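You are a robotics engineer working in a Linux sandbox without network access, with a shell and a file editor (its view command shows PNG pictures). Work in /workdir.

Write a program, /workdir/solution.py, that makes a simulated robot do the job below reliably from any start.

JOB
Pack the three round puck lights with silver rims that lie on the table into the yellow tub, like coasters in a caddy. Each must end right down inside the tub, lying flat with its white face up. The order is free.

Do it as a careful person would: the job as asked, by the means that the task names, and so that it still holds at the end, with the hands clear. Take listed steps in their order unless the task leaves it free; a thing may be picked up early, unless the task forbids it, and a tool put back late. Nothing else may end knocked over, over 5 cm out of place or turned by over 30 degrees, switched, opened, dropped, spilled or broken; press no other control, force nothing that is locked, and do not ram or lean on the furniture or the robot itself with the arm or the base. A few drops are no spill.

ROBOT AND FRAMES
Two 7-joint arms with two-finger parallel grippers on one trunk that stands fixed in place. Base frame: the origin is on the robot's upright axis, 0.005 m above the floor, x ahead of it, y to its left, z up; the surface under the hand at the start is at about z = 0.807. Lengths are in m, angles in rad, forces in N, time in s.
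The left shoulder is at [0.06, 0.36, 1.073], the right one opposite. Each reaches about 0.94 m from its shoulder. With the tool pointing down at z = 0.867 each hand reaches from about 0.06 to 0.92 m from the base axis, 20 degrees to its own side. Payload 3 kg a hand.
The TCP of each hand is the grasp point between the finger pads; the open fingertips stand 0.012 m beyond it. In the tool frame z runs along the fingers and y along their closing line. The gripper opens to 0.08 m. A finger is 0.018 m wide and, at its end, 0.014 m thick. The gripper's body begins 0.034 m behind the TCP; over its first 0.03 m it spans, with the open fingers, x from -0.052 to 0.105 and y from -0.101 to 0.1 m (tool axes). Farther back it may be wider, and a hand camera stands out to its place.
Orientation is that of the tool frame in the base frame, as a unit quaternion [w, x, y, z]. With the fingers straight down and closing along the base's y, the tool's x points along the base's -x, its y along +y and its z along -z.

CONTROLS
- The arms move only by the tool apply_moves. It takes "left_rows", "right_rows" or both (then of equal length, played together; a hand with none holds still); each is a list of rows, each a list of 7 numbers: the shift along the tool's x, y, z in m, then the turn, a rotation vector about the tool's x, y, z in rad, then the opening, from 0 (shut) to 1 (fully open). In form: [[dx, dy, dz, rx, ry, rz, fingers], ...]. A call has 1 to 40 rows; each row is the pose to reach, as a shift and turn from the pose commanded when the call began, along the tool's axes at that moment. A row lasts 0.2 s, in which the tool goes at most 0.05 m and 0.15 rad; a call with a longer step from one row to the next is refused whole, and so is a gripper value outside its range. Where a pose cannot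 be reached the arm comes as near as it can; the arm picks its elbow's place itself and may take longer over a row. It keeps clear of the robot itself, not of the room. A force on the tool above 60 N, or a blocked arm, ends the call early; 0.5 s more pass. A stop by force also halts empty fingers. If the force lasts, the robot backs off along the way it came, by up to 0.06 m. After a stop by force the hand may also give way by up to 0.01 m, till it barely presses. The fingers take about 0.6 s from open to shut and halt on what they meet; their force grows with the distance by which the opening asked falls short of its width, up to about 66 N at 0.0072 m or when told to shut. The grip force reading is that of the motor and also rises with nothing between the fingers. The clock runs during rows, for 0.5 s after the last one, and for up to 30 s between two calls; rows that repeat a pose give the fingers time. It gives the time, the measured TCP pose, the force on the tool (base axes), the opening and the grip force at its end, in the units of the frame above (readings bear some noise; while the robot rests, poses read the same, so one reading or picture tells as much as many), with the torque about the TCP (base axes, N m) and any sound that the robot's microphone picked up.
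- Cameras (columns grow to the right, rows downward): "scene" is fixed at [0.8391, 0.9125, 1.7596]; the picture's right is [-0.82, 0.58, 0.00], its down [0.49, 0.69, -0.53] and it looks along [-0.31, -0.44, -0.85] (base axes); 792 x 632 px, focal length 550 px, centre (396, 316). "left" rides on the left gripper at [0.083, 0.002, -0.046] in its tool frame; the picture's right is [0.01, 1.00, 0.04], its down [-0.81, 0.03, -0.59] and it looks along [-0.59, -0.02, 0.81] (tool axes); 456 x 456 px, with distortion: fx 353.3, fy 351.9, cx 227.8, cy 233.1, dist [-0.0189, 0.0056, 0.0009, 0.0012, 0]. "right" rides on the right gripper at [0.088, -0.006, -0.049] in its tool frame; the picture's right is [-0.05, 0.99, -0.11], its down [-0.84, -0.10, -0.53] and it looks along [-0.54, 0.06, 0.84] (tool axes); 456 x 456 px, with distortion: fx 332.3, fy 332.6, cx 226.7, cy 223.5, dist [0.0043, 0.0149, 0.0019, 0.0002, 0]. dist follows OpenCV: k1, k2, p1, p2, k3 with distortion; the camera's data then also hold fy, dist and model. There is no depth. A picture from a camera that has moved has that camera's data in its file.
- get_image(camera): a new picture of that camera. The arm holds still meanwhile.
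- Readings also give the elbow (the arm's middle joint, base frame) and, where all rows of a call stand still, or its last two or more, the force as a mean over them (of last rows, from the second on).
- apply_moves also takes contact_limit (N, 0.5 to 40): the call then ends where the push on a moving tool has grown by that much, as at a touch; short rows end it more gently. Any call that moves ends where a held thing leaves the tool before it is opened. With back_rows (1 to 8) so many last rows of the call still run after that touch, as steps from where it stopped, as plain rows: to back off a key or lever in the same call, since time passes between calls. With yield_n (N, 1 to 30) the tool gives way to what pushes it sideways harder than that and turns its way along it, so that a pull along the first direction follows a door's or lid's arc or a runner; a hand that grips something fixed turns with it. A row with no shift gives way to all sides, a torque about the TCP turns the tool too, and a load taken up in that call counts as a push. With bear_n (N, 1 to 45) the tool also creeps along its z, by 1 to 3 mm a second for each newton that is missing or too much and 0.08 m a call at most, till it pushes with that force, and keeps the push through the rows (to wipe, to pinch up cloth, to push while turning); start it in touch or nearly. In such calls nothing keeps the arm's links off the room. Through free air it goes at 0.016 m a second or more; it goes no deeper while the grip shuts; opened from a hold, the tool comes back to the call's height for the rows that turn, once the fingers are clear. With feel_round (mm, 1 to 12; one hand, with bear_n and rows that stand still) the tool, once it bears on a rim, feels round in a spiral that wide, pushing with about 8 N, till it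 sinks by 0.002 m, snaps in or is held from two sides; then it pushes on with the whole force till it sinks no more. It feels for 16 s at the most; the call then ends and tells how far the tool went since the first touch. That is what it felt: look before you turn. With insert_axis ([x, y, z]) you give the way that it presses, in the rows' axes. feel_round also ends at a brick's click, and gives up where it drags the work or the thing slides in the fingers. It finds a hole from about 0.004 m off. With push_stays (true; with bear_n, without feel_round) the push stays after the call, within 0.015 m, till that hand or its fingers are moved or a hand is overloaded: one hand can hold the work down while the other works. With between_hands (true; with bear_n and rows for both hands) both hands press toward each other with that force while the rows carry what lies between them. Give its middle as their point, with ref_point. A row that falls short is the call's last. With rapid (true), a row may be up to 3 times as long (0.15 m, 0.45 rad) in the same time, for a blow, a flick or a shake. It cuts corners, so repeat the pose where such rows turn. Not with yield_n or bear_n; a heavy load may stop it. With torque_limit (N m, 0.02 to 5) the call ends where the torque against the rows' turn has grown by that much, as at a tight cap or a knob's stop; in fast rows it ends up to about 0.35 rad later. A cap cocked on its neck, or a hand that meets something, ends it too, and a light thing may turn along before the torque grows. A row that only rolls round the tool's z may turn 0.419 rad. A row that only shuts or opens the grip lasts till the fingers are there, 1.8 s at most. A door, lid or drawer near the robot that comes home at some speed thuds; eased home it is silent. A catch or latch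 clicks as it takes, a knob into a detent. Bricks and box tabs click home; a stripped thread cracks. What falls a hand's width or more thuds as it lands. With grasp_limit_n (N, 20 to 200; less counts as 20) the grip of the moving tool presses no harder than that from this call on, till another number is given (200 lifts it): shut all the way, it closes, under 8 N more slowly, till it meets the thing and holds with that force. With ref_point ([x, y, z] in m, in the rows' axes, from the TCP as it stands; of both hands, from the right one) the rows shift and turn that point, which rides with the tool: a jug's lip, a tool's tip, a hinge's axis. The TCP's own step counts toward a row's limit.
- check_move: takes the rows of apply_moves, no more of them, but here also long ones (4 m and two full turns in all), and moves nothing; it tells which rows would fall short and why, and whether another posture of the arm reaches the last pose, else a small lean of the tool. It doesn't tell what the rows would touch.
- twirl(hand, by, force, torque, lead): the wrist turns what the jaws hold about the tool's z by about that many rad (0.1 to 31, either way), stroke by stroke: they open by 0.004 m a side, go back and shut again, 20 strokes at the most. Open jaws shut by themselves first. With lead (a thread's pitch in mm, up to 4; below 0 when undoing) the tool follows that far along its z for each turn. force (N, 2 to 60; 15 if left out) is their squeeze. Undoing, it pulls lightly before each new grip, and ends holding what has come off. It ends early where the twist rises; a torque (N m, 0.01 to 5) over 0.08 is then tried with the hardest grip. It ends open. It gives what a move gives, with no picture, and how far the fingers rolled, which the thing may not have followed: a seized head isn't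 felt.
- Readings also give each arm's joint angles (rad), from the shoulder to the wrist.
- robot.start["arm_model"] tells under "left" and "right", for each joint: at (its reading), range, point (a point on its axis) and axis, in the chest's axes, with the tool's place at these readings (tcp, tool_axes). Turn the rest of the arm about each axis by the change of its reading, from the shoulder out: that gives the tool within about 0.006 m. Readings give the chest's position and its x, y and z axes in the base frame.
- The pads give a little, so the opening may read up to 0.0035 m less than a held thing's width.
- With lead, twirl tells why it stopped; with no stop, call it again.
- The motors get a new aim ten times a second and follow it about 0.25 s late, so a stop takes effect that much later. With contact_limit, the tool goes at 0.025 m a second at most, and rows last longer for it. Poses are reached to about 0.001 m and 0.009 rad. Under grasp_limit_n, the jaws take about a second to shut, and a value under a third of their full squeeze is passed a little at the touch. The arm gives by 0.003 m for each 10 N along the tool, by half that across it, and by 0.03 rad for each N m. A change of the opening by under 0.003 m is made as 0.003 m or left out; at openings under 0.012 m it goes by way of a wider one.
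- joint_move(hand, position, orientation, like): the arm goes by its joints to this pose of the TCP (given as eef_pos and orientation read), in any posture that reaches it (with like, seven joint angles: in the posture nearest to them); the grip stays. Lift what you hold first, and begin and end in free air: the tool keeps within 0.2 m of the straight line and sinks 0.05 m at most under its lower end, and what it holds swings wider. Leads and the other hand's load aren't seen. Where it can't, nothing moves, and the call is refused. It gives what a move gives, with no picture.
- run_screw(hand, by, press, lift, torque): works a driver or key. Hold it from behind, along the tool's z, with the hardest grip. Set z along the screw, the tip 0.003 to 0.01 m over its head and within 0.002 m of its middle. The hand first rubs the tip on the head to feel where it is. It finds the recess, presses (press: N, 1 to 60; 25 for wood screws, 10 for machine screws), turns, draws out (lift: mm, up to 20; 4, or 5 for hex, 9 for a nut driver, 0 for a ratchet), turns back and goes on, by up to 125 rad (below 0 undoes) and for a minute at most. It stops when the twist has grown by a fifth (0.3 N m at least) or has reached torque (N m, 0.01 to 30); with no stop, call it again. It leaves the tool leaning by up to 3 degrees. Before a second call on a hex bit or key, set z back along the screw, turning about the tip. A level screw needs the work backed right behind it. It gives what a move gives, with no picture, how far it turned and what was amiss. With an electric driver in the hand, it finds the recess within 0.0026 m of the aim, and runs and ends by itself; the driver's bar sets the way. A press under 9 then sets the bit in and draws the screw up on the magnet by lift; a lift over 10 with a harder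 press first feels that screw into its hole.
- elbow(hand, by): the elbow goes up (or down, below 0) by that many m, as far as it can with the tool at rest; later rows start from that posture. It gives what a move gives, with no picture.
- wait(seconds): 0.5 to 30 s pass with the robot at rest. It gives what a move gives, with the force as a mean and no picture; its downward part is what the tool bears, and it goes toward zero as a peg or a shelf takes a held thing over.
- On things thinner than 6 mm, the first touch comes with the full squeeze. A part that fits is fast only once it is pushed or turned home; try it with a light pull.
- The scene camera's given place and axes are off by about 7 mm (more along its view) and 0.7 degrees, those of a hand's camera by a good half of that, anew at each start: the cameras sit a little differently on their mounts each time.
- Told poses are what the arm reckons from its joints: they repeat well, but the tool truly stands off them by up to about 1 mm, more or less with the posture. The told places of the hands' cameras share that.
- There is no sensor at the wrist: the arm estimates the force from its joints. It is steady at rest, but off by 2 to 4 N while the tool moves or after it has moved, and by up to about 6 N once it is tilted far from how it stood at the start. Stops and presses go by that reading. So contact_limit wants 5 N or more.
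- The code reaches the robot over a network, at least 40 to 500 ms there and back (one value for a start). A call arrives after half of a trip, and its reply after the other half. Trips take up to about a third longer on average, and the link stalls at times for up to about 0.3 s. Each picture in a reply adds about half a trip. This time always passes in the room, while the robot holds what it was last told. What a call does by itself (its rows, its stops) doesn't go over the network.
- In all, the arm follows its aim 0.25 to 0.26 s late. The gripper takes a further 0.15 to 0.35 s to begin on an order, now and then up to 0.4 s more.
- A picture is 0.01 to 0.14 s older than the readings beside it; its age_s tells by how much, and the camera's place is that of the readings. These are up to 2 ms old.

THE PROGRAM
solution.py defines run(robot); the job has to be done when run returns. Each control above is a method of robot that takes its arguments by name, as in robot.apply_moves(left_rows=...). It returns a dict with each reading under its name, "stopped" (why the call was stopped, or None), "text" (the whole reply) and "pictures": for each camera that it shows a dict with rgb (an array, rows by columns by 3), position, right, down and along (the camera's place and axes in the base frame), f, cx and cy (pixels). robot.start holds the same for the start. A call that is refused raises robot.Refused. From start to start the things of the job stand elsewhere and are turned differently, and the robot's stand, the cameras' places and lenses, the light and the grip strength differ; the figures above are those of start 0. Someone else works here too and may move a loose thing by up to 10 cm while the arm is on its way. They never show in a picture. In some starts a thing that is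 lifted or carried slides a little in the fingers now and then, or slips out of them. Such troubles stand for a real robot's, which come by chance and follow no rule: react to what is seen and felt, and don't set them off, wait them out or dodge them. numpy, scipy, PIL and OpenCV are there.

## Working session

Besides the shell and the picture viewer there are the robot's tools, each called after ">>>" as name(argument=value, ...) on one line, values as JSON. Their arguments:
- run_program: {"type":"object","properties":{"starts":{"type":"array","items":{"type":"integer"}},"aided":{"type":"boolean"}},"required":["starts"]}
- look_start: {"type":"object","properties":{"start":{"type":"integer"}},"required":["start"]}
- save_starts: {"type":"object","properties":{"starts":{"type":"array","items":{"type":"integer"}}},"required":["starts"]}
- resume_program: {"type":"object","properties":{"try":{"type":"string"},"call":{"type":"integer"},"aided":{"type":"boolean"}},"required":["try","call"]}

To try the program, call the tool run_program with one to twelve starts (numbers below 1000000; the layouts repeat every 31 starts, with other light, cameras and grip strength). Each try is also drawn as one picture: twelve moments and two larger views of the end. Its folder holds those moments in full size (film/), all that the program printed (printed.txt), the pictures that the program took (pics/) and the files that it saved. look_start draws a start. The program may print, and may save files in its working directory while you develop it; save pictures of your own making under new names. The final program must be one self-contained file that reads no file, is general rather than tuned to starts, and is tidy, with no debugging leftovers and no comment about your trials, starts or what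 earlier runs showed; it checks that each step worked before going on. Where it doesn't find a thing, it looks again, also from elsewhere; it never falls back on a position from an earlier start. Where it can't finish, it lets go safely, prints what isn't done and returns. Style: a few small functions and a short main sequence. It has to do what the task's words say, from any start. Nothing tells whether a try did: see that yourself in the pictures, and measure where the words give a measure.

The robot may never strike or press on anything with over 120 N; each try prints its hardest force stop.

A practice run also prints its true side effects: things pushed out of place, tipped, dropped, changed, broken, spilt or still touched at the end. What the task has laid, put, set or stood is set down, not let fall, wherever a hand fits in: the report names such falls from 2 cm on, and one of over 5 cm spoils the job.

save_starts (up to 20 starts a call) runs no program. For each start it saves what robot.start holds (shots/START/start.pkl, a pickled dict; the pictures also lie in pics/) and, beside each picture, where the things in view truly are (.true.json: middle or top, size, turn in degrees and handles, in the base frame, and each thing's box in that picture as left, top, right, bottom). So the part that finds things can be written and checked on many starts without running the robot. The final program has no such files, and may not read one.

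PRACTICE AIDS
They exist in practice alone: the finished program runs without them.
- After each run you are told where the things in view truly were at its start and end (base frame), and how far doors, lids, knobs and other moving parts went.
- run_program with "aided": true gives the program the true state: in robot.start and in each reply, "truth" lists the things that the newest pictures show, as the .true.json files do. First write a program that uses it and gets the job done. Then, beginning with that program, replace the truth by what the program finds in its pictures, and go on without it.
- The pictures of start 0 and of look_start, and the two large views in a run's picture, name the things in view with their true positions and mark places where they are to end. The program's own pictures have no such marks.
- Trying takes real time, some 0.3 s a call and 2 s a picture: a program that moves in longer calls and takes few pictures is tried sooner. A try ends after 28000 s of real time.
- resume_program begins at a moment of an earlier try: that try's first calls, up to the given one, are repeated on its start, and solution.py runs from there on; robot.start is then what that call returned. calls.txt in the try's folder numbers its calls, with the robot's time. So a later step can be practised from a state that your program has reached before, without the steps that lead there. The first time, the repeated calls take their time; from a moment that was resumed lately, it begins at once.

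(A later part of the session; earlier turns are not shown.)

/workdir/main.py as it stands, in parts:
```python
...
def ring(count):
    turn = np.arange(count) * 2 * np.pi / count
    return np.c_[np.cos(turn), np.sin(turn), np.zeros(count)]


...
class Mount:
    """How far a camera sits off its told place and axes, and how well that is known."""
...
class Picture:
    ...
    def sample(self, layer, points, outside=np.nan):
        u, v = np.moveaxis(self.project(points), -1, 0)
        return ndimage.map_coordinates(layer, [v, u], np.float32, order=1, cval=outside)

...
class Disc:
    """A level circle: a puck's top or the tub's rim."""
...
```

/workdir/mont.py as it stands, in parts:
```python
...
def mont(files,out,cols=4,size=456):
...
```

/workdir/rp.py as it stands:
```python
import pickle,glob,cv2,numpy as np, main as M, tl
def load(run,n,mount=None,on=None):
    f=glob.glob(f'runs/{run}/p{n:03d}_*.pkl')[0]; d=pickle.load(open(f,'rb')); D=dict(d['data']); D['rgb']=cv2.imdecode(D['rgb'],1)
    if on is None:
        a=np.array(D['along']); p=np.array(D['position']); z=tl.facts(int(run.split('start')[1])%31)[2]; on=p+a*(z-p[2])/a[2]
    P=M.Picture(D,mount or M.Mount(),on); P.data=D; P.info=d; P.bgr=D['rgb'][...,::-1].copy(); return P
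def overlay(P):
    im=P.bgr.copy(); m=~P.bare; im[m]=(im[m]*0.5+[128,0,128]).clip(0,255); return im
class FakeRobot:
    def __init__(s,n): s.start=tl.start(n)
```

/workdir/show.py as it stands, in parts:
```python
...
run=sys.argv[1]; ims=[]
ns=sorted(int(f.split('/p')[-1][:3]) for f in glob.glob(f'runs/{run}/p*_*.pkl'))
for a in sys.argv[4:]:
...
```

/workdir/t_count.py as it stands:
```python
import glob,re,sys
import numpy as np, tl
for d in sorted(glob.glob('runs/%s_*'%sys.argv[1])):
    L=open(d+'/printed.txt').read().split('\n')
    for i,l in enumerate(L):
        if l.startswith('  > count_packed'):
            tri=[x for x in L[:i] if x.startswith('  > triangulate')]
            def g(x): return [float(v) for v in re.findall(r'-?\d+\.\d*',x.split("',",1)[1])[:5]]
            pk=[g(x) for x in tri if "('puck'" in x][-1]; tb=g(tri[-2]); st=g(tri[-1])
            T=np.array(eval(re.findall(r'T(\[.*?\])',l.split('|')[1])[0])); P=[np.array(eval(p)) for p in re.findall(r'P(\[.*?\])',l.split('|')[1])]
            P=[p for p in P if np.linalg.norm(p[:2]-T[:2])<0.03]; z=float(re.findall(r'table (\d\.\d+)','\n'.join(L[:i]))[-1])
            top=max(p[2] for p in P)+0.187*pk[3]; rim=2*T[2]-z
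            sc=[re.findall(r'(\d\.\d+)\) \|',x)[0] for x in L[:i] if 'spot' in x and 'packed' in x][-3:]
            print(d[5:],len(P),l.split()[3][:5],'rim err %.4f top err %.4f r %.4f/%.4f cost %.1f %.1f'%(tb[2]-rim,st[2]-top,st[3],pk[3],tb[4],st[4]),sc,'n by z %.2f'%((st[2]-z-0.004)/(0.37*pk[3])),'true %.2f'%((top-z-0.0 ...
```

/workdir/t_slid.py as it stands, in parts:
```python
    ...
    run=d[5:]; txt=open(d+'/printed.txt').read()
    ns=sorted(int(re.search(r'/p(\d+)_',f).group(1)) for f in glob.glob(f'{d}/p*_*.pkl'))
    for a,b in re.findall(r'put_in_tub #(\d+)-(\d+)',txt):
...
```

>>> run_program(starts=[26,23,1,3,7,8,10,12], aided=true)

```text
start 26: the program ran to its end; ended at 377 s after 299 calls; force stops 0; side effects: none; picture: runs/015_start26/film.png
truly, at the start (base frame, m): puck light middle [0.301, -0.17, 0.919], turned 29.0 degrees; spare pot top [0.564, 0.174, 0.916], turned 176.0 degrees; puck light middle [0.941, 0.08, 0.919], turned 78.0 degrees; puck light middle [0.684, 0.317, 0.919], turned -44.0 degrees; spare light switch middle [0.774, -0.305, 1.101], turned -130.0 degrees; puck lights drawer middle [0.802, -0.33, 1.187], slid to 0.0 (shut 0.0, open 0.149); switches drawer middle [0.802, -0.33, 1.106], slid to -0.0 (shut 0.0, open 0.149); blue parts cabinet ninth drawer middle [0.78, -0.312, 1.024], slid to 0.0286 (shut 0.0, open 0.149); bar pull middle [0.704, -0.127, 0.918], turned -157.0 degrees; bar pull middle [0.614, -0.105, 0.918], turned -153.0 degrees; blue parts cabinet twelfth drawer middle [0.78, -0.311, 0.942], slid to 0.0297 (shut 0.0, open 0.149); bar pull middle [0.919, -0.158, 1.173], turned -128.0 degrees; long pulls drawer middle [0.914, -0.156, 1.187], slid to 0.0257 (shut 0.0,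 open 0.149); yellow tub middle [0.564, 0.174, 0.946], turned 176.0 degrees; corner blocks drawer middle [0.934, -0.172, 1.106], slid to 0.0 (shut 0.0, open 0.149); long driver bit middle [0.898, -0.143, 1.007], turned -130.0 degrees
truly, at the end (base frame, m): puck light middle [0.562, 0.171, 0.935], turned 83.0 degrees; spare pot top [0.563, 0.173, 0.916], turned 176.0 degrees; puck light middle [0.557, 0.169, 0.948], turned 17.0 degrees; foam packing block middle [0.424, -0.367, 0.933]; label printer power button middle [0.566, -0.492, 0.998], slid to -0.0 (shut 0.0, open 0.002); label printer middle [0.658, -0.522, 0.98], turned -130.0 degrees; yellow tub middle [0.563, 0.173, 0.946], turned 176.0 degrees; spare light switch middle [0.774, -0.305, 1.101], turned -130.0 degrees; puck lights drawer middle [0.802, -0.33, 1.187], slid to 0.0 (shut 0.0, open 0.149)
truly, parts that move: puck lights drawer slides from 0 (shut) to 149 (open) mm: 0 at the start, 0 to 0 on the way, 0 at the end; switches drawer slides from 0 (shut) to 149 (open) mm: -0 at the start, -0 to -0 on the way, -0 at the end; blue parts cabinet ninth drawer slides from 0 (shut) to 149 (open) mm: 28.6 at the start, 28.6 to 28.6 on the way, 28.6 at the end; blue parts cabinet twelfth drawer slides from 0 (shut) to 149 (open) mm: 29.7 at the start, 29.7 to 29.7 on the way, 29.7 at the end; long pulls drawer slides from 0 (shut) to 149 (open) mm: 25.7 at the start, 25.7 to 25.7 on the way, 25.7 at the end; corner blocks drawer slides from 0 (shut) to 149 (open) mm: 0 at the start, 0 to 0 on the way, 0 at the end; driver bits drawer slides from 0 (shut) to 149 (open) mm: 27.9 at the start, 27.9 to 27.9 on the way, 27.9 at the end; boring bits drawer slides from 0 (shut) to 149 (open) mm: 27.2 at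 the start, 27.2 to 27.2 on the way, 27.2 at the end

start 23: the program ran to its end; ended at 297 s after 264 calls; force stops 0; side effects: none; picture: runs/015_start23/film.png
truly, at the start (base frame, m): puck light middle [0.424, -0.071, 0.945], turned 84.0 degrees; spare pot top [0.263, 0.183, 0.942], turned 109.0 degrees; puck light middle [0.394, 0.299, 0.945], turned 32.0 degrees; puck light middle [0.613, 0.662, 0.945], turned 27.0 degrees; puck lights drawer middle [0.776, 0.106, 1.222], slid to 0.0279 (shut 0.0, open 0.153); cabinet knob middle [0.531, 0.511, 0.953], turned -104.0 degrees; cabinet knob middle [0.563, 0.361, 0.953], turned -96.0 degrees; bar pull middle [0.546, 0.088, 0.943], turned -32.0 degrees; cabinet knob middle [0.58, 0.488, 0.953], turned -109.0 degrees; switches drawer middle [0.803, 0.108, 1.138], slid to 0.0 (shut 0.0, open 0.153); cabinet knob middle [0.603, 0.433, 0.953], turned -55.0 degrees; bar pull middle [0.763, 0.318, 1.207], turned -84.0 degrees; long pulls drawer middle [0.758, 0.317, 1.222], slid to 0.0279 (shut 0.0, open 0.153); yellow tub middle [0.263, 0.183, 0.973], turned 109.0 degrees; bar pull middle [0.665, 0.139, 0.943], turned -87.0 degrees; cabinet knob middle [0.587, 0.59, 0.953], turned -47.0 degrees
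truly, at the end (base frame, m): puck light middle [0.266, 0.191, 0.961], turned 76.0 degrees; spare pot top [0.264, 0.185, 0.942], turned 109.0 degrees; puck light middle [0.262, 0.184, 0.948], turned 3.0 degrees; puck light middle [0.263, 0.185, 0.974], turned -99.0 degrees; cabinet knob middle [0.563, 0.361, 0.953], turned -96.0 degrees; cabinet knob middle [0.531, 0.511, 0.953], turned -104.0 degrees; yellow tub middle [0.264, 0.185, 0.973], turned 109.0 degrees; cabinet knob middle [0.58, 0.488, 0.953], turned -109.0 degrees; cabinet knob middle [0.603, 0.433, 0.953], turned -55.0 degrees; bar pull middle [0.763, 0.318, 1.207], turned -84.0 degrees; long pulls drawer middle [0.758, 0.317, 1.222], slid to 0.0279 (shut 0.0, open 0.153); foam packing block middle [0.552, -0.193, 0.96]; short pulls drawer middle [0.768, 0.531, 1.222], slid to 0.0 (shut 0.0, open 0.153); cabinet knob middle [0.587, 0.59, 0.953], turned -47.0 degrees; hinge plates drawer middle [0.768, 0.531, 1.138], slid to 0.0 (shut 0.0, open 0.153); corner blocks drawer middle [0.785, 0.32, 1.138], slid to 0.0 (shut 0.0, open 0.153)
truly, parts that move: puck lights drawer slides from 0 (shut) to 153 (open) mm: 27.9 at the start, 27.9 to 27.9 on the way, 27.9 at the end; switches drawer slides from 0 (shut) to 153 (open) mm: 0 at the start, 0 to 0 on the way, 0 at the end; long pulls drawer slides from 0 (shut) to 153 (open) mm: 27.9 at the start, 27.9 to 27.9 on the way, 27.9 at the end; blue parts cabinet ninth drawer slides from 0 (shut) to 153 (open) mm: 0 at the start, 0 to 0 on the way, 0 at the end; short pulls drawer slides from 0 (shut) to 153 (open) mm: 0 at the start, 0 to 0 on the way, 0 at the end; hinge plates drawer slides from 0 (shut) to 153 (open) mm: 0 at the start, 0 to 0 on the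 way, 0 at the end; corner blocks drawer slides from 0 (shut) to 153 (open) mm: 0 at the start, 0 to 0 on the way, 0 at the end; driver bits drawer slides from 0 (shut) to 153 (open) mm: 0 at the start, 0 to 0 on the way, 0 at the end

start 1: the program ran to its end; ended at 384 s after 356 calls; force stops 0; side effects: none; picture: runs/015_start1/film.png
truly, at the start (base frame, m): puck light middle [0.355, -0.186, 0.83], turned 18.0 degrees; spare pot top [0.6, 0.159, 0.828], turned 178.0 degrees; puck light middle [0.829, 0.058, 0.83], turned 137.0 degrees; puck light middle [0.871, 0.225, 0.83], turned 166.0 degrees; puck lights drawer middle [0.807, -0.288, 1.071], slid to 0.0 (shut 0.0, open 0.133); switches drawer middle [0.807, -0.288, 0.998], slid to 0.0 (shut 0.0, open 0.133); bar pull middle [0.561, -0.203, 0.828], turned -130.0 degrees; blue parts cabinet ninth drawer middle [0.786, -0.271, 0.924], slid to 0.0264 (shut 0.0, open 0.133); bar pull middle [0.49, -0.183, 0.828], turned -104.0 degrees; spare light switch middle [0.84, -0.314, 0.993], turned -129.0 degrees; foam packing block middle [0.468, -0.328, 0.843]; yellow tub middle [0.6, 0.159, 0.858], turned 178.0 degrees; long pulls drawer middle [0.922, -0.144, 1.071], slid to 0.0 (shut 0.0, open 0.133); blue parts cabinet twelfth drawer middle [0.807, -0.288, 0.851], slid to 0.0 (shut 0.0, open 0.133); cabinet knob middle [0.665, 0.044, 0.836], turned -72.0 degrees; corner blocks drawer middle [0.922, -0.144, 0.998], slid to 0.0 (shut 0.0, open 0.133)
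truly, at the end (base frame, m): puck light middle [0.591, 0.165, 0.847], turned 2.0 degrees; spare pot top [0.598, 0.162, 0.828], turned 178.0 degrees; puck light middle [0.601, 0.16, 0.859], turned 166.0 degrees; puck light middle [0.599, 0.159, 0.834], turned 164.0 degrees; foam packing block middle [0.468, -0.328, 0.843]; label printer power button middle [0.597, -0.437, 0.901], slid to -0.0 (shut 0.0, open 0.002); bar pull middle [0.49, -0.183, 0.828], turned -104.0 degrees; label printer middle [0.681, -0.462, 0.884], turned -129.0 degrees; bar pull middle [0.561, -0.203, 0.828], turned -130.0 degrees; yellow tub middle [0.598, 0.162, 0.858], turned 178.0 degrees
truly, parts that move: puck lights drawer slides from 0 (shut) to 133 (open) mm: 0 at the start, 0 to 0 on the way, 0 at the end; switches drawer slides from 0 (shut) to 133 (open) mm: 0 at the start, 0 to 0 on the way, 0 at the end; blue parts cabinet ninth drawer slides from 0 (shut) to 133 (open) mm: 26.4 at the start, 26.4 to 26.4 on the way, 26.4 at the end; long pulls drawer slides from 0 (shut) to 133 (open) mm: 0 at the start, 0 to 0 on the way, 0 at the end; blue parts cabinet twelfth drawer slides from 0 (shut) to 133 (open) mm: 0 at the start, 0 to 0 on the way, 0 at the end; corner blocks drawer slides from 0 (shut) to 133 (open) mm: 0 at the start, 0 to 0 on the way, 0 at the end; short pulls drawer slides from 0 (shut) to 133 (open) mm: 25.3 at the start, 25.3 to 25.3 on the way, 25.3 at the end; label printer power button slides from 0 (shut) to 2 (open) mm: -0 at the start, -0 to -0 on the way, -0 at the end

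start 3: the program ran to its end; ended at 250 s after 183 calls; force stops 0; side effects: none; picture: runs/015_start3/film.png
truly, at the start (base frame, m): puck light middle [0.429, -0.056, 0.819], turned -165.0 degrees; puck light middle [0.744, -0.061, 0.819], turned 37.0 degrees; puck light middle [0.92, 0.231, 0.819], turned -49.0 degrees; switches drawer middle [0.754, -0.316, 0.986], slid to 0.0258 (shut 0.0, open 0.134); puck lights drawer middle [0.773, -0.333, 1.06], slid to 0.0 (shut 0.0, open 0.134); spare light switch middle [0.757, -0.318, 0.98], turned -132.0 degrees; bar pull middle [0.611, -0.206, 0.829], turned -158.0 degrees; bar pull middle [0.523, -0.154, 0.817], turned -152.0 degrees; spare light switch middle [0.786, -0.345, 0.98], turned -132.0 degrees; blue parts cabinet ninth drawer middle [0.773, -0.333, 0.913], slid to 0.0 (shut 0.0, open 0.134); cabinet knob middle [0.644, -0.029, 0.825], turned -126.0 degrees; long pulls drawer middle [0.897, -0.196, 1.06], slid to 0.0 (shut 0.0, open 0.134); foam packing block middle [0.431, -0.351, 0.831]; yellow tub middle [0.503, 0.06, 0.847], turned 168.0 degrees; corner blocks drawer middle [0.897, -0.196, 0.986], slid to 0.0 (shut 0.0, open 0.134); blue parts cabinet twelfth drawer middle [0.773, -0.333, 0.839], slid to 0.0 (shut 0.0, open 0.134)
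truly, at the end (base frame, m): spare pot top [0.504, 0.06, 0.816], turned 168.0 degrees; puck light middle [0.509, 0.055, 0.835], turned 115.0 degrees; puck light middle [0.502, 0.055, 0.848], turned -67.0 degrees; foam packing block middle [0.431, -0.351, 0.831]; label printer power button middle [0.554, -0.469, 0.89], slid to -0.0 (shut 0.0, open 0.002); label printer middle [0.636, -0.5, 0.873], turned -132.0 degrees; bar pull middle [0.523, -0.154, 0.817], turned -152.0 degrees; switches drawer middle [0.754, -0.316, 0.986], slid to 0.0258 (shut 0.0, open 0.134); puck lights drawer middle [0.773, -0.333, 1.06], slid to 0.0 (shut 0.0, open 0.134); bar pull middle [0.611, -0.206, 0.829], turned -158.0 degrees
truly, parts that move: switches drawer slides from 0 (shut) to 134 (open) mm: 25.8 at the start, 25.8 to 25.8 on the way, 25.8 at the end; puck lights drawer slides from 0 (shut) to 134 (open) mm: 0 at the start, 0 to 0 on the way, 0 at the end; blue parts cabinet ninth drawer slides from 0 (shut) to 134 (open) mm: 0 at the start, 0 to 0 on the way, 0 at the end; long pulls drawer slides from 0 (shut) to 134 (open) mm: 0 at the start, 0 to 0 on the way, 0 at the end; corner blocks drawer slides from 0 (shut) to 134 (open) mm: 0 at the start, 0 to 0 on the way, 0 at the end; blue parts cabinet twelfth drawer slides from 0 (shut) to 134 (open) mm: 0 at the start, 0 to 0 on the way, 0 at the end; twelfth concealed hinge arm turns from 0 (shut) to 95 (open) degrees: -0 at the start, -0 to -0 on the way, -0 at the end; sixteenth concealed hinge arm turns from 0 (shut) to 95 (open) degrees: -0 at the start, -0 to -0 on the way, -0 at the end

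start 7: the program ran to its end; ended at 206 s after 154 calls; force stops 0; side effects: none; picture: runs/015_start7/film.png
truly, at the start (base frame, m): puck light middle [0.352, -0.178, 0.831], turned 89.0 degrees; spare pot top [0.465, -0.069, 0.829], turned 72.0 degrees; puck light middle [0.762, 0.242, 0.831], turned -7.0 degrees; puck light middle [0.85, 0.057, 0.831], turned -102.0 degrees; puck lights drawer middle [0.764, -0.43, 1.076], slid to 0.0 (shut 0.0, open 0.135); spare light switch middle [0.741, -0.404, 0.995], turned -136.0 degrees; switches drawer middle [0.764, -0.43, 1.001], slid to -0.0 (shut 0.0, open 0.135); spare light switch middle [0.768, -0.432, 0.995], turned -136.0 degrees; long pulls drawer middle [0.899, -0.3, 1.076], slid to 0.0 (shut 0.0, open 0.135); bar pull middle [0.902, -0.302, 1.062], turned -135.0 degrees; blue parts cabinet ninth drawer middle [0.764, -0.43, 0.927], slid to 0.0 (shut 0.0, open 0.135); corner block middle [0.873, -0.33, 0.993], turned -134.0 degrees; corner blocks drawer middle [0.899, -0.3, 1.001], slid to 0.0 (shut 0.0, open 0.135); bar pull middle [0.62, -0.253, 0.83], turned -179.0 degrees; bar pull middle [0.611, -0.191, 0.83], turned -180.0 degrees; corner block middle [0.93, -0.276, 0.993], turned -138.0 degrees
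truly, at the end (base frame, m): puck light middle [0.464, -0.073, 0.847], turned 80.0 degrees; spare pot top [0.467, -0.067, 0.829], turned 71.0 degrees; puck light middle [0.463, -0.071, 0.835], turned -44.0 degrees; puck light middle [0.468, -0.061, 0.858], turned -121.0 degrees; foam packing block middle [0.418, -0.426, 0.844]; label printer power button middle [0.535, -0.553, 0.904], slid to -0.0 (shut 0.0, open 0.002); spare light switch middle [0.741, -0.404, 0.995], turned -136.0 degrees; label printer middle [0.615, -0.589, 0.887], turned -136.0 degrees; puck lights drawer middle [0.764, -0.43, 1.076], slid to 0.0 (shut 0.0, open 0.135); switches drawer middle [0.764, -0.43, 1.001], slid to -0.0 (shut 0.0, open 0.135); bar pull middle [0.62, -0.253, 0.83], turned -179.0 degrees
truly, parts that move: puck lights drawer slides from 0 (shut) to 135 (open) mm: 0 at the start, 0 to 0 on the way, 0 at the end; switches drawer slides from 0 (shut) to 135 (open) mm: -0 at the start, -0 to -0 on the way, -0 at the end; long pulls drawer slides from 0 (shut) to 135 (open) mm: 0 at the start, 0 to 0 on the way, 0 at the end; blue parts cabinet ninth drawer slides from 0 (shut) to 135 (open) mm: 0 at the start, 0 to 0 on the way, 0 at the end; corner blocks drawer slides from 0 (shut) to 135 (open) mm: 0 at the start, 0 to 0 on the way, 0 at the end; sixteenth concealed hinge arm turns from 0 (shut) to 95 (open) degrees: -0 at the start, -0 to -0 on the way, -0 at the end; twelfth concealed hinge arm turns from 0 (shut) to 95 (open) degrees: -0 at the start, -0 to -0 on the way, -0 at the end; eighth concealed hinge arm turns from 0 (shut) to 95 (open) degrees: -0 at the start, -0 to -0 on the way, -0 at the end

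start 8: the program ran to its end; ended at 217 s after 164 calls; force stops 0; side effects: none; picture: runs/015_start8/film.png
truly, at the start (base frame, m): puck light middle [0.586, -0.018, 0.86], turned -76.0 degrees; spare pot top [0.446, 0.41, 0.858], turned -84.0 degrees; puck light middle [0.341, 0.305, 0.86], turned -60.0 degrees; puck light middle [0.65, 0.659, 0.86], turned -167.0 degrees; bar pull middle [0.497, 0.161, 0.858], turned -92.0 degrees; bar pull middle [0.629, 0.106, 0.87], turned -146.0 degrees; yellow tub middle [0.446, 0.41, 0.889], turned -84.0 degrees; puck lights drawer middle [0.806, 0.092, 1.111], slid to 0.0 (shut 0.0, open 0.139); switches drawer middle [0.806, 0.092, 1.035], slid to 0.0 (shut 0.0, open 0.139); foam packing block middle [0.544, -0.148, 0.873]; cabinet knob middle [0.546, 0.468, 0.867], turned -42.0 degrees; blue parts cabinet ninth drawer middle [0.806, 0.092, 0.958], slid to 0.0 (shut 0.0, open 0.139); corner blocks drawer middle [0.79, 0.285, 1.035], slid to 0.0259 (shut 0.0, open 0.139); long pulls drawer middle [0.816, 0.284, 1.111], slid to 0.0 (shut 0.0, open 0.139); cabinet knob middle [0.589, 0.461, 0.867], turned -92.0 degrees; cabinet knob middle [0.608, 0.366, 0.867], turned -139.0 degrees
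truly, at the end (base frame, m): puck light middle [0.443, 0.394, 0.89], turned -68.0 degrees; spare pot top [0.448, 0.4, 0.858], turned -84.0 degrees; puck light middle [0.451, 0.395, 0.877], turned -174.0 degrees; yellow tub middle [0.448, 0.4, 0.889], turned -84.0 degrees; cabinet knob middle [0.546, 0.468, 0.867], turned -42.0 degrees; cabinet knob middle [0.589, 0.461, 0.867], turned -92.0 degrees; cabinet knob middle [0.618, 0.431, 0.867], turned -109.0 degrees; bar pull middle [0.497, 0.161, 0.858], turned -92.0 degrees; cabinet knob middle [0.612, 0.516, 0.867], turned -139.0 degrees; foam packing block middle [0.544, -0.148, 0.873]; short pulls drawer middle [0.801, 0.477, 1.111], slid to 0.025 (shut 0.0, open 0.139)
truly, parts that move: puck lights drawer slides from 0 (shut) to 139 (open) mm: 0 at the start, 0 to 0 on the way, 0 at the end; switches drawer slides from 0 (shut) to 139 (open) mm: 0 at the start, 0 to 0 on the way, 0 at the end; blue parts cabinet ninth drawer slides from 0 (shut) to 139 (open) mm: 0 at the start, 0 to 0 on the way, 0 at the end; corner blocks drawer slides from 0 (shut) to 139 (open) mm: 25.9 at the start, 25.9 to 25.9 on the way, 25.9 at the end; long pulls drawer slides from 0 (shut) to 139 (open) mm: 0 at the start, 0 to 0 on the way, 0 at the end; short pulls drawer slides from 0 (shut) to 139 (open) mm: 25 at the start, 25 to 25 on the way, 25 at the end; hinge plates drawer slides from 0 (shut) to 139 (open) mm: 25.3 at the start, 25.3 to 25.3 on the way, 25.3 at the end; boring bits drawer slides from 0 (shut) to 139 (open) mm: 25.3 at the start, 25.3 to 25.3 on the way, 25.3 at the end

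start 10: the program ran to its end; ended at 228 s after 154 calls; force stops 0; side effects: none; picture: runs/015_start10/film.png
truly, at the start (base frame, m): puck light middle [0.466, 0.302, 0.955], turned -30.0 degrees; spare pot top [0.717, 0.48, 0.952], turned -64.0 degrees; puck light middle [0.548, 0.72, 0.955], turned 130.0 degrees; puck light middle [0.421, 0.864, 0.955], turned 117.0 degrees; foam packing block middle [0.61, -0.102, 0.969]; bar pull middle [0.566, 0.303, 0.966], turned -112.0 degrees; cabinet knob middle [0.634, 0.547, 0.962], turned -109.0 degrees; cabinet knob middle [0.621, 0.649, 0.962], turned -141.0 degrees; bar pull middle [0.691, 0.351, 0.953], turned -70.0 degrees; yellow tub middle [0.717, 0.48, 0.984], turned -64.0 degrees; label printer power button middle [0.804, -0.126, 1.037], slid to -0.0 (shut 0.0, open 0.002); puck lights drawer middle [0.912, 0.151, 1.233], slid to -0.0 (shut 0.0, open 0.154); switches drawer middle [0.912, 0.151, 1.148], slid to 0.0 (shut 0.0, open 0.154); blue parts cabinet ninth drawer middle [0.885, 0.153, 1.064], slid to 0.0271 (shut 0.0, open 0.154)
truly, at the end (base frame, m): puck light middle [0.722, 0.479, 0.985], turned -7.0 degrees; spare pot top [0.718, 0.48, 0.952], turned -63.0 degrees; puck light middle [0.717, 0.487, 0.972], turned 124.0 degrees; bar pull middle [0.566, 0.303, 0.966], turned -112.0 degrees; cabinet knob middle [0.634, 0.547, 0.962], turned -109.0 degrees; bar pull middle [0.691, 0.351, 0.953], turned -70.0 degrees
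truly, parts that move: label printer power button slides from 0 (shut) to 2 (open) mm: -0 at the start, -0 to -0 on the way, -0 at the end; puck lights drawer slides from 0 (shut) to 154 (open) mm: -0 at the start, -0 to -0 on the way, -0 at the end; switches drawer slides from 0 (shut) to 154 (open) mm: 0 at the start, 0 to 0 on the way, 0 at the end; blue parts cabinet ninth drawer slides from 0 (shut) to 154 (open) mm: 27.1 at the start, 27.1 to 27.1 on the way, 27.1 at the end; long pulls drawer slides from 0 (shut) to 154 (open) mm: 27.8 at the start, 27.8 to 27.8 on the way, 27.8 at the end; short pulls drawer slides from 0 (shut) to 154 (open) mm: 0 at the start, 0 to 0 on the way, 0 at the end; hinge plates drawer slides from 0 (shut) to 154 (open) mm: 26.4 at the start, 26.4 to 26.4 on the way, 26.4 at the end; corner blocks drawer slides from 0 (shut) to 154 (open) mm: 0 at the start, 0 to 0 on the way, 0 at the end

start 12: the program ran to its end; ended at 195 s after 154 calls; force stops 0; side effects: none; picture: runs/015_start12/film.png
truly, at the start (base frame, m): puck light middle [0.519, -0.758, 0.838], turned 64.0 degrees; spare pot top [0.525, -0.467, 0.835], turned 154.0 degrees; puck light middle [0.468, -0.133, 0.838], turned -171.0 degrees; puck light middle [0.696, 0.031, 0.838], turned -9.0 degrees; sixteenth concealed hinge arm middle [0.413, 0.004, 0.841], turned to -0.0 degrees (shut 0.0, open 95.0); concealed hinge middle [0.407, 0.055, 0.839], turned -83.0 degrees; twelfth concealed hinge arm middle [0.558, -0.026, 0.841], turned to -0.0 degrees (shut 0.0, open 95.0); fifteenth concealed hinge arm middle [0.47, 0.106, 0.841], turned to -0.0 degrees (shut 0.0, open 95.0); concealed hinge middle [0.569, 0.024, 0.839], turned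 -102.0 degrees; cabinet knob middle [0.601, -0.087, 0.844], turned -66.0 degrees; eleventh concealed hinge arm middle [0.539, 0.114, 0.841], turned to -0.0 degrees (shut 0.0, open 95.0); concealed hinge middle [0.46, 0.157, 0.839], turned -79.0 degrees; yellow tub middle [0.525, -0.467, 0.863], turned 154.0 degrees; eighth concealed hinge arm middle [0.636, 0.017, 0.841], turned to -0.0 degrees (shut 0.0, open 95.0); concealed hinge middle [0.53, 0.164, 0.839], turned -79.0 degrees; concealed hinge middle [0.622, 0.067, 0.839], turned -74.0 degrees
truly, at the end (base frame, m): puck light middle [0.522, -0.475, 0.852], turned 84.0 degrees; puck light middle [0.525, -0.468, 0.841], turned 153.0 degrees; puck light middle [0.523, -0.468, 0.864], turned -15.0 degrees; yellow tub middle [0.525, -0.469, 0.863], turned 154.0 degrees; concealed hinge middle [0.449, 0.264, 0.839], turned -88.0 degrees; fourteenth concealed hinge arm middle [0.451, 0.212, 0.841], turned to -0.0 degrees (shut 0.0, open 95.0); tenth concealed hinge arm middle [0.519, 0.22, 0.841], turned to -0.0 degrees (shut 0.0, open 95.0); concealed hinge middle [0.46, 0.157, 0.839], turned -79.0 degrees; sixth concealed hinge arm middle [0.588, 0.227, 0.841], turned to -0.0 degrees (shut 0.0, open 95.0); concealed hinge middle [0.53, 0.164, 0.839], turned -79.0 degrees; cabinet knob middle [0.62, -0.271, 0.844], turned -93.0 degrees; cabinet knob middle [0.603, -0.223, 0.844], turned -128.0 degrees; fifteenth concealed hinge arm middle [0.47, 0.106, 0.841], turned to -0.0 degrees (shut 0.0, open 95.0); bar pull middle [0.652, -0.544, 0.836], turned -81.0 degrees; concealed hinge middle [0.6, 0.172, 0.839], turned -90.0 degrees; eleventh concealed hinge arm middle [0.539, 0.114, 0.841], turned to -0.0 degrees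 (shut 0.0, open 95.0)
truly, parts that move: sixteenth concealed hinge arm turns from 0 (shut) to 95 (open) degrees: -0 at the start, -0 to -0 on the way, -0 at the end; twelfth concealed hinge arm turns from 0 (shut) to 95 (open) degrees: -0 at the start, -0 to -0 on the way, -0 at the end; fifteenth concealed hinge arm turns from 0 (shut) to 95 (open) degrees: -0 at the start, -0 to -0 on the way, -0 at the end; eleventh concealed hinge arm turns from 0 (shut) to 95 (open) degrees: -0 at the start, -0 to -0 on the way, -0 at the end; eighth concealed hinge arm turns from 0 (shut) to 95 (open) degrees: -0 at the start, -0 to -0 on the way, -0 at the end; fourteenth concealed hinge arm turns from 0 (shut) to 95 (open) degrees: -0 at the start, -0 to -0 on the way, -0 at the end; tenth concealed hinge arm turns from 0 (shut) to 95 (open) degrees: -0 at the start, -0 to -0 on the way, -0 at the end; sixth concealed hinge arm turns from 0 (shut) to 95 (open) degrees: -0 at the start, -0 to -0 on the way, -0 at the end
```

```bash
cd /workdir && cat > brief.sh <<'EOF'
#!/bin/sh
for d in runs/$1_start${2:-*}; do echo "== $d $(grep -o 'cpu [0-9]*' $d/printed.txt)"; grep -E '^  !|CRASH|Error|choose_hold|Not done|set_down|turn_over|settle|^Setback: no further' $d/printed.txt | sed 's/ | .*//; s/array//g; s/np.float64//g; s/,  0\.  *,  0\.  *,  0\.  *//; s/choose_hold/hold/; s/stopped in row//; s/; the comm.*//' | tr -d "'()" | tr -s ' ' | cut -c1-130; done
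EOF
./brief.sh 015; python3 t_count.py 015 | cut -c5-
```

```text
== runs/015_start1 cpu 11
 > hold #35-35 left, [-62., 0.], cost 0.00, None, front -38.5 0.748 gap 0.354
 ! put_in_tub #44-48 3 left hand: the held thing left the tool
 > hold #64-64 left, [-58., 0.], cost 0.00, None, front -38.5 0.748 gap 0.350
 ! put_in_tub #73-75 4 left hand: the held thing left the tool
 > hold #91-91 left, [-58., 0.], cost 0.00, None, front -38.5 0.748 gap 0.351
 ! spot #107-107 no tubs mouth is seen near [0.59 0.16 0.89]
 ! put_in_tub #100-107 no tubs mouth is seen near [0.59 0.16 0.89]
 > set_down #108-112 None, table 0.8246
 > hold #148-148 left, [-58., 0.], cost 0.00, None, front -39.0 0.743 gap 0.347
 ! put_in_tub #157-161 10 left hand: the held thing left the tool
 > hold #177-177 left, [-20., 18.], cost 1.51, None, front -39.0 0.743 gap 0.206
 > hold #221-221 left, [20., 18.], cost 1.50, None, front -39.0 0.743 gap 0.364
 > hold #265-265 left, [-61., 24.], cost 2.63, None, front -39.0 0.743 gap 0.135
 ! put_in_tub #274-284 the puck has slid in the fingers
 > set_down #285-289 None, table 0.8250
 > hold #325-325 left, [-52., 18.], cost 3.19, None, front -38.5 0.747 gap 0.134
== runs/015_start10 cpu 5
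 > hold #35-35 left, [44., 0.], cost 0.67, None, front -5.0 0.824 gap 0.479
 ! spot #65-65 no packed puck is seen near [0.72 0.48 0.98]
 ! count_packed #56-65 no packed puck is seen near [0.72 0.48 0.98]
 > hold #79-79 left, [6., 0.], cost 0.16, None, front -5.0 0.824 gap 0.340
 ! spot #109-109 no packed puck is seen near [0.72 0.48 0.98]
 ! count_packed #100-109 no packed puck is seen near [0.72 0.48 0.98]
 > hold #123-123 left, [-8., 0.], cost 0.00, None, front -5.0 0.824 gap 0.386
== runs/015_start12 cpu 5
 > hold #35-35 right, [29., 0.], cost 0.00, None, front 6.5 0.817 gap 0.367
 > hold #79-79 right, [-41., 0.], cost 0.00, None, front 6.5 0.817 gap 0.387
 > hold #123-123 right, [-8., 0.], cost 2.20, None, front 6.5 0.817 gap 0.123
== runs/015_start23 cpu 9
 > hold #35-35 left, [-10., 0.], cost 0.00, None, front 5.0 0.734 gap 0.316
 > hold #79-79 left, [-70., 0.], cost 0.10, None, front 5.0 0.734 gap 0.318
 > hold #123-129 left, [ 9., 18.], cost 7.96, None, front 5.0 0.734 gap 0.065
 ! put_in_tub #138-142 6 left hand: the held thing left the tool
 > hold #158-158 left, [84., 0.], cost 0.50, None, front 5.0 0.734 gap 0.187
 ! put_in_tub #167-177 the puck has slid in the fingers
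 ! set_down #178-180 20 left hand: the held thing left the tool
 > hold #195-195 left, [84., 0.], cost 0.31, None, front 5.0 0.734 gap 0.184
 ! put_in_tub #204-214 the puck has slid in the fingers
 ! set_down #215-217 10 left hand: the held thing left the tool
 > hold #233-233 left, [-2., 0.], cost 0.09, None, front 5.0 0.734 gap 0.329
== runs/015_start26 cpu 12
 > hold #35-41 left, [-28., 38.], cost 7.29, [-0.0193, 0.0052], front -40.0 0.724 gap 0.055
 > hold #64-70 left, [-27., 38.], cost 2.23, [-0.0173, 0.01 ], front -40.0 0.724 gap 0.074
 > hold #93-99 left, [-27., 32.], cost 1.61, [-0.0193, 0.0052], front -40.0 0.724 gap 0.093
 > hold #122-122 left, [-4., 0.], cost 0.00, None, front -40.0 0.724 gap 0.405
 > hold #166-166 left, [-66., 0.], cost 0.00, None, front -40.0 0.724 gap 0.385
 ! put_in_tub #175-179 4 left hand: the held thing left the tool
 > hold #195-195 left, [-60., 0.], cost 0.00, None, front -40.0 0.724 gap 0.390
 > hold #239-245 left, [-27., 25.], cost 1.16, [-0.0693, 0.04 ], front -40.0 0.724 gap 0.111
 > hold #268-268 left, [44., 10.], cost 0.66, None, front -40.0 0.724 gap 0.191
== runs/015_start3 cpu 5
 > hold #35-35 left, [ 2., 30.], cost 3.80, None, front -41.5 0.739 gap 0.204
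 ! put_in_tub #44-48 4 left hand: the held thing left the tool
 > hold #64-64 left, [-78., 0.], cost 0.16, None, front -41.5 0.739 gap 0.380
 > hold #108-108 right, [-36., 0.], cost 0.31, None, front -41.5 0.739 gap 0.142
 > hold #152-152 left, [-11., 18.], cost 0.63, None, front -41.5 0.739 gap 0.231
== runs/015_start7 cpu 5
 > hold #35-35 left, [-10., 0.], cost 0.00, None, front -46.0 0.776 gap 0.420
 > hold #79-79 right, [42., 0.], cost 0.05, None, front -46.0 0.776 gap 0.402
 > hold #123-123 left, [-31., 18.], cost 1.90, None, front -46.0 0.776 gap 0.227
== runs/015_start8 cpu 7
 > hold #35-45 left, [89., 18.], cost 3.22, None, front -3.5 0.742 gap 0.420
 > hold #89-89 left, [7., 0.], cost 0.10, None, front -3.5 0.742 gap 0.134
 > hold #133-133 left, [-6., 0.], cost 0.16, None, front -3.5 0.742 gap 0.157
start1 1 1.164 rim err 0.0034 top err 0.0041 r 0.0328/0.0341 cost 1.1 0.3 ['1.0', '1.0', '1.0'] n by z 1.23 true 0.90
start1 2 2.258 rim err 0.0051 top err 0.0062 r 0.0323/0.0334 cost 0.5 0.7 ['0.99', '1.0', '0.99'] n by z 2.46 true 1.96
start1 3 3.126 rim err 0.0046 top err 0.0051 r 0.0325/0.0341 cost 0.6 0.1 ['1.0', '1.0', '0.99'] n by z 3.29 true 2.88Traceback (most recent call last):
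  File "/workdir/t_count.py", line 13, in <module>
    sc=[re.findall(r'(\d\.\d+)\) \|',x)[0] for x in L[:i] if 'spot' in x and 'packed' in x][-3:]
        ~~~~~~~~~~~~~~~~~~~~~~~~~~~~~~~^^^
IndexError: list index out of range
```

```bash
cd /workdir && cat > show2.py <<'EOF'
import sys,glob,re
from rp import *; from mont import mont
ims=[]
for a in sys.argv[3:]:
    run,rs=a.split(':'); run=run.replace('_','_start')
    ns=sorted(int(re.search(r'/p(\d+)_',f).group(1)) for f in glob.glob(f'runs/{run}/p*_*.pkl'))
    for r in rs.split(','):
        lo,hi=(list(map(int,r.split('-')))*2)[:2]
        for n in ns:
            if lo<=n<=hi:
                im=load(run,n).bgr; cv2.putText(im,run[9:]+':'+str(n),(5,25),0,.9,(0,0,255),2); ims.append(im)
mont(ims,'v/a.png',int(sys.argv[1]),int(sys.argv[2]))
EOF
python3 show2.py 4 380 015_10:59-65,103-109,147-153 015_1:104-107 015_23:177; sed -n '/^      #10[3-8] /p;/#10[4-7]-10[4-7]/p' runs/015_start1/printed.txt | sed 's/ q \[[^]]*\]//' | cut -c1-220
```

```text
      #104 t=112.8 l [0.6016, 0.1569, 0.9663] F [-2.5, -1.6, -2.1] op 0.0646 
  > spot #105-105 ('tub', array([0.5861, 0.1649, 0.894 ]), 0.0425, 0.47) | P[0.601,0.157,0.957] P[0.829,0.058,0.83] P[0.871,0.225,0.83] T[0.6,0.159,0.858]
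      #106 t=115.4 l [0.5863, 0.1654, 0.9222] F [-3.0, 1.8, -1.2] op 0.0646 
  ! spot #107-107 no tub's mouth is seen near [0.59 0.16 0.89] | P[0.586,0.166,0.913] P[0.829,0.058,0.83] P[0.871,0.225,0.83] T[0.6,0.159,0.858]
      #108 t=116.5 l [0.5863, 0.1652, 0.9224] F [-2.9, 1.8, -1.0] op 0.0646 
```

View /workdir/v/a.png

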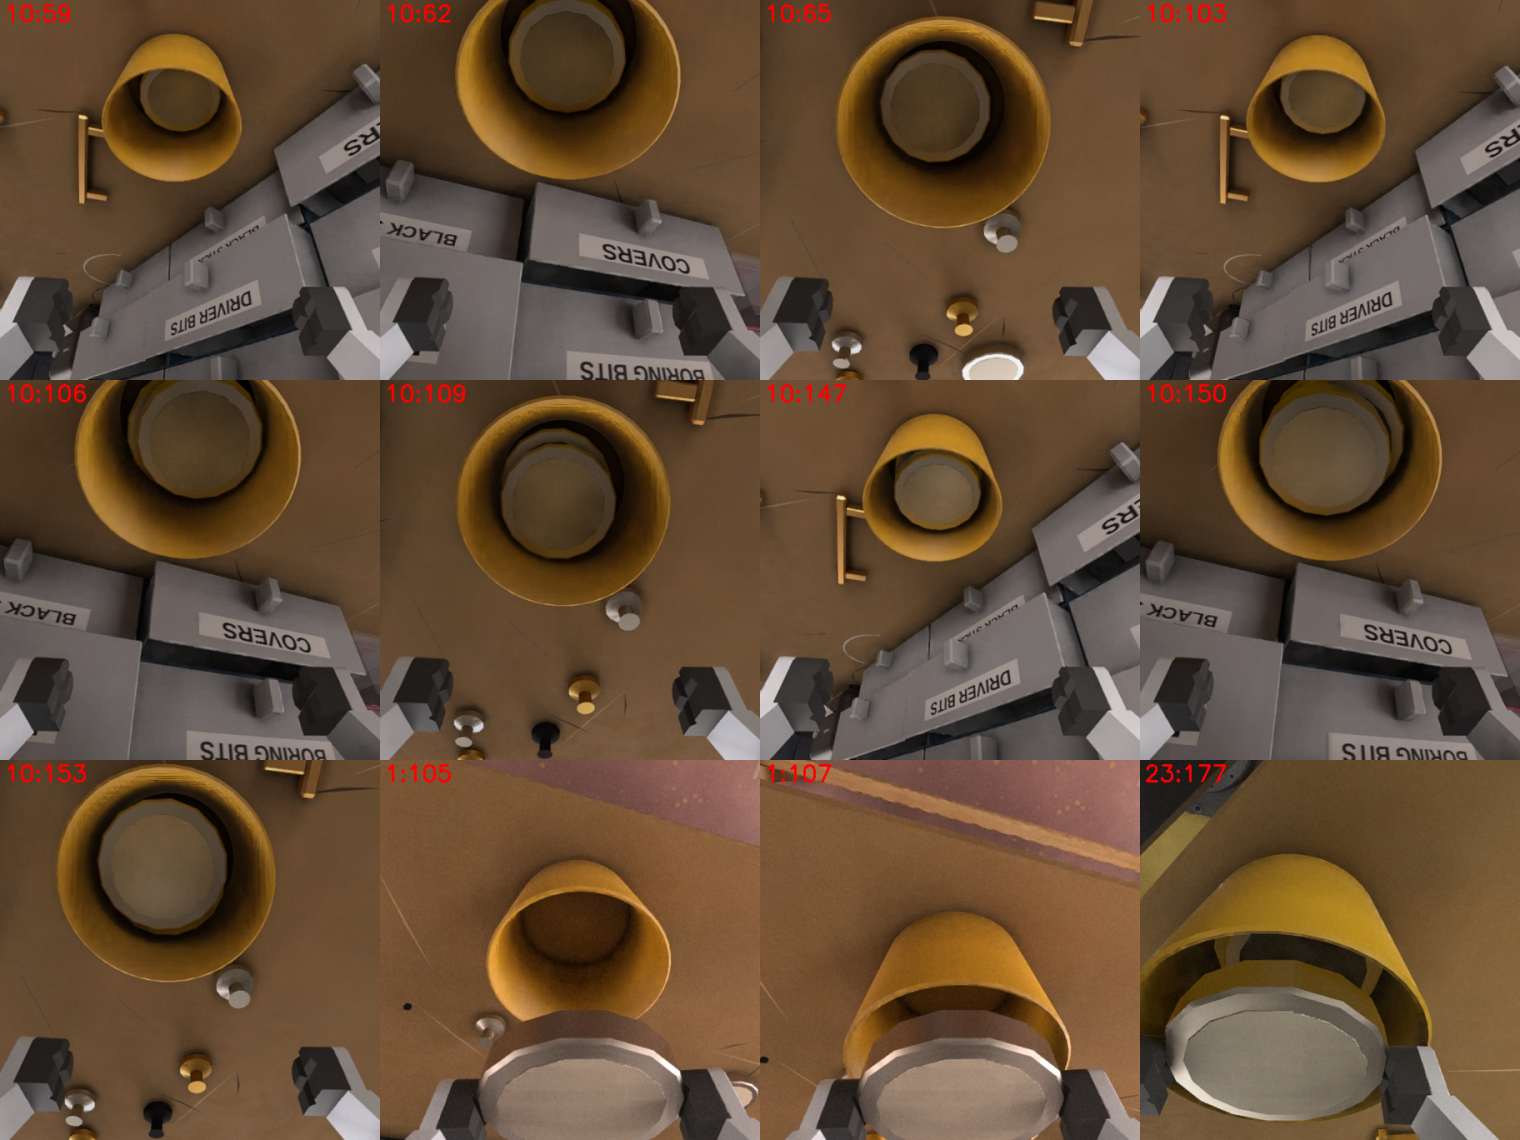

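```bash
cd /workdir && cat > t_tub.py <<'EOF'
import glob,re,sys
import numpy as np
np.set_printoptions(precision=1,suppress=True,linewidth=200)
def g(x): return [float(v) for v in re.findall(r'-?\d+\.\d*',x.split("array",1)[1])[:5]]
for r in sys.argv[1:]:
  for d in sorted(glob.glob('runs/%s_*'%r)):
    txt=open(d+'/printed.txt').read(); L=txt.split('\n'); z=float(re.findall(r'table (\d\.\d+)',txt)[0]); out=[]; pk=[]; rel=[]
    for i,l in enumerate(L):
        T=re.findall(r'T(\[.*?\])',l.split('|')[-1]) if '|' in l else []
        if l.startswith('  > triangulate') and "('tub'" in l and T:
            T=np.array(eval(T[0])); T[2]=2*T[2]-z; out.append(str(((np.array(g(l)[:3])-T)*1000).round().astype(int)))
        if l.startswith('  > triangulate') and "('puck'" in l:
            P=[np.array(eval(p)) for p in re.findall(r'P(\[.*?\])',l.split('|')[1])]; e=np.array(g(l)); p=min(P,key=lambda p:np.linalg.norm(p-e[:3])); pk.append('%.1f/%.0f'%(np.linalg.norm(e[:2]-p[:2])*1000,(e[2]-2*p[2]+z)*1000))
        if l.startswith('  > has_slid') and T:
            T=np.array(eval(T[0])); P=max([np.array(eval(p)) for p in re.findall(r'P(\[.*?\])',l.split('|')[1])],key=lambda p:p[2]); rel.append('%.0f'%(np.linalg.norm((P-T)[:2])*1000))
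    print(d[5:],'tub',''.join(out[1:]).replace('  ',' '),'puck',*pk[:5],'release',*rel)
EOF
python3 t_tub.py 009 015
```

```text
009_start0 tub [ 0 0 -2][ 1 0 -1][1 0 0][ 0 0 -1] puck 1.2/-2 1.8/-3 1.0/-1 1.0/-0 release
009_start19 tub [ 0 -2 3][ 0 -1 2][0 0 3][ 0 -1 3] puck 0.4/1 0.4/2 0.1/1 release
009_start2 tub [1 0 0][0 0 0][0 0 1][ 0 -1 2] puck 0.4/-1 0.3/-2 0.8/-2 0.2/-1 0.9/-0 release
009_start23 tub [ 1 -1 2][0 0 4][0 0 2][-1 1 2][0 1 1] puck 0.3/0 0.9/-3 0.4/-1 0.8/-1 0.3/-1 release
009_start26 tub [-1 0 -1][ 0 -1 -1][ 0 -1 1] puck 0.7/-3 0.4/-2 0.2/-1 0.1/-1 0.3/-1 release
009_start4 tub [0 0 1][ 0 -1 0][ 0 -1 0][ 0 -1 0] puck 1.3/-2 1.0/-2 0.5/-0 release
015_start1 tub [ 0 -1 2][-1 0 7][ 2 -1 2][ 0 -3 3][ 0 -1 5][ 0 -1 6][ 1 -3 2][ 0 -1 4] puck 0.8/3 0.5/4 0.9/2 1.6/3 1.3/2 release 3 1 3 1
015_start10 tub [ 0 -2 -4][1 0 0][0 0 0][0 0 1] puck 0.9/-2 0.3/-2 0.6/-1 release 6 5 5
015_start12 tub [1 0 2][ 0 -1 4][ 0 -1 3][ 0 -1 1] puck 1.7/-0 0.6/0 1.5/-2 release 1 1 1
015_start23 tub [ 1 -1 2][ 0 -1 2][0 0 2][ 0 -1 2] puck 0.5/-1 0.4/-0 1.1/-4 0.1/-2 0.6/-2 release 1 1 1 1 1
015_start26 tub [0 0 2][ 0 -1 1][ 0 -1 1][0 0 1] puck 0.5/1 0.4/2 0.9/2 1.0/-0 0.4/-0 release 0 1 0
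015_start3 tub [ 1 -1 0][ 1 -1 3][-1 0 6][ 0 -1 4] puck 1.2/-0 0.6/0 0.9/-1 0.5/-1 release 1 1 3
015_start7 tub [ 0 -1 4][ 0 -1 -2][-1 -1 7][ 0 -1 -2] puck 1.1/-2 1.4/2 0.5/-0 release 3 3 3
015_start8 tub [ 0 -2 3][ 0 -1 4][ 1 -1 -1][ 0 0 -1] puck 1.1/2 0.8/-0 1.7/1 release 3 1 1
```

```bash
cd /workdir && cat > tubset.py <<'EOF'
import glob,re,pickle,os
from rp import *
def surveys(runs,kind="'tub'"):
    """(run, picture numbers, estimate, truth line) of each triangulation"""
    for r in runs:
        for d in sorted(glob.glob('runs/%s*'%r)):
            txt=open(d+'/printed.txt').read(); z=float(re.findall(r'table (\d\.\d+)',txt)[0]); ns=[]
            for l in txt.split('\n'):
                m=re.match(r"  > spot #(\d+)-\d+ \((.*?), array",l)
                if m and m.group(2)==kind: ns.append(int(m.group(1)))
                if re.match(r'  [>!] (put_in_tub|pick|draw_out)|  ! spot',l): ns=[]
                if l.startswith('  > triangulate') and '('+kind in l:
                    yield d[5:],ns,z,l; ns=[]
def true_tub(ps,z):
    t=[t for p in ps for t in p.info['truth'] if t['name']=='yellow tub'][-1]
    return M.Disc(np.r_[t['centre'][:2],t['foot_top_z'][1]],np.mean(t['size'][:2])/2)
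EOF
cat > t_polar.py <<'EOF'
from tubset import *
rows=[]; seen=set()
for run,ns,z,l in surveys(['015']):
    if len(ns)!=4 or run in seen: continue
    seen.add(run); mt=M.Mount(); mt.error=np.array(eval(re.findall(r"'cost [\d.]+', array\((\[.*?\])",l)[0]))
    ps=[load(run,n,mt) for n in ns]; T=true_tub(ps,z); row=[]
    for p in ps:
        pts=T.centre+M.ring(360)[None]*(T.radius+np.linspace(-0.012,0.008,100))[:,None,None]
        im=np.dstack([p.sample(p.bgr[...,k].astype(np.float32),pts,0) for k in range(3)]).astype(np.uint8); im[60,::10]=255; im[:,:3]=255; im[:2]=255; row.append(im)
    rows.append(np.hstack(row)); print(run,T.radius)
cv2.imwrite('v/a.png',np.vstack(rows))
EOF
python3 t_polar.py
```

```text
015_start1 0.04775
015_start10 0.05025
015_start12 0.0435
015_start23 0.049
015_start26 0.04775
015_start3 0.04875
015_start7 0.0445
015_start8 0.0495
```

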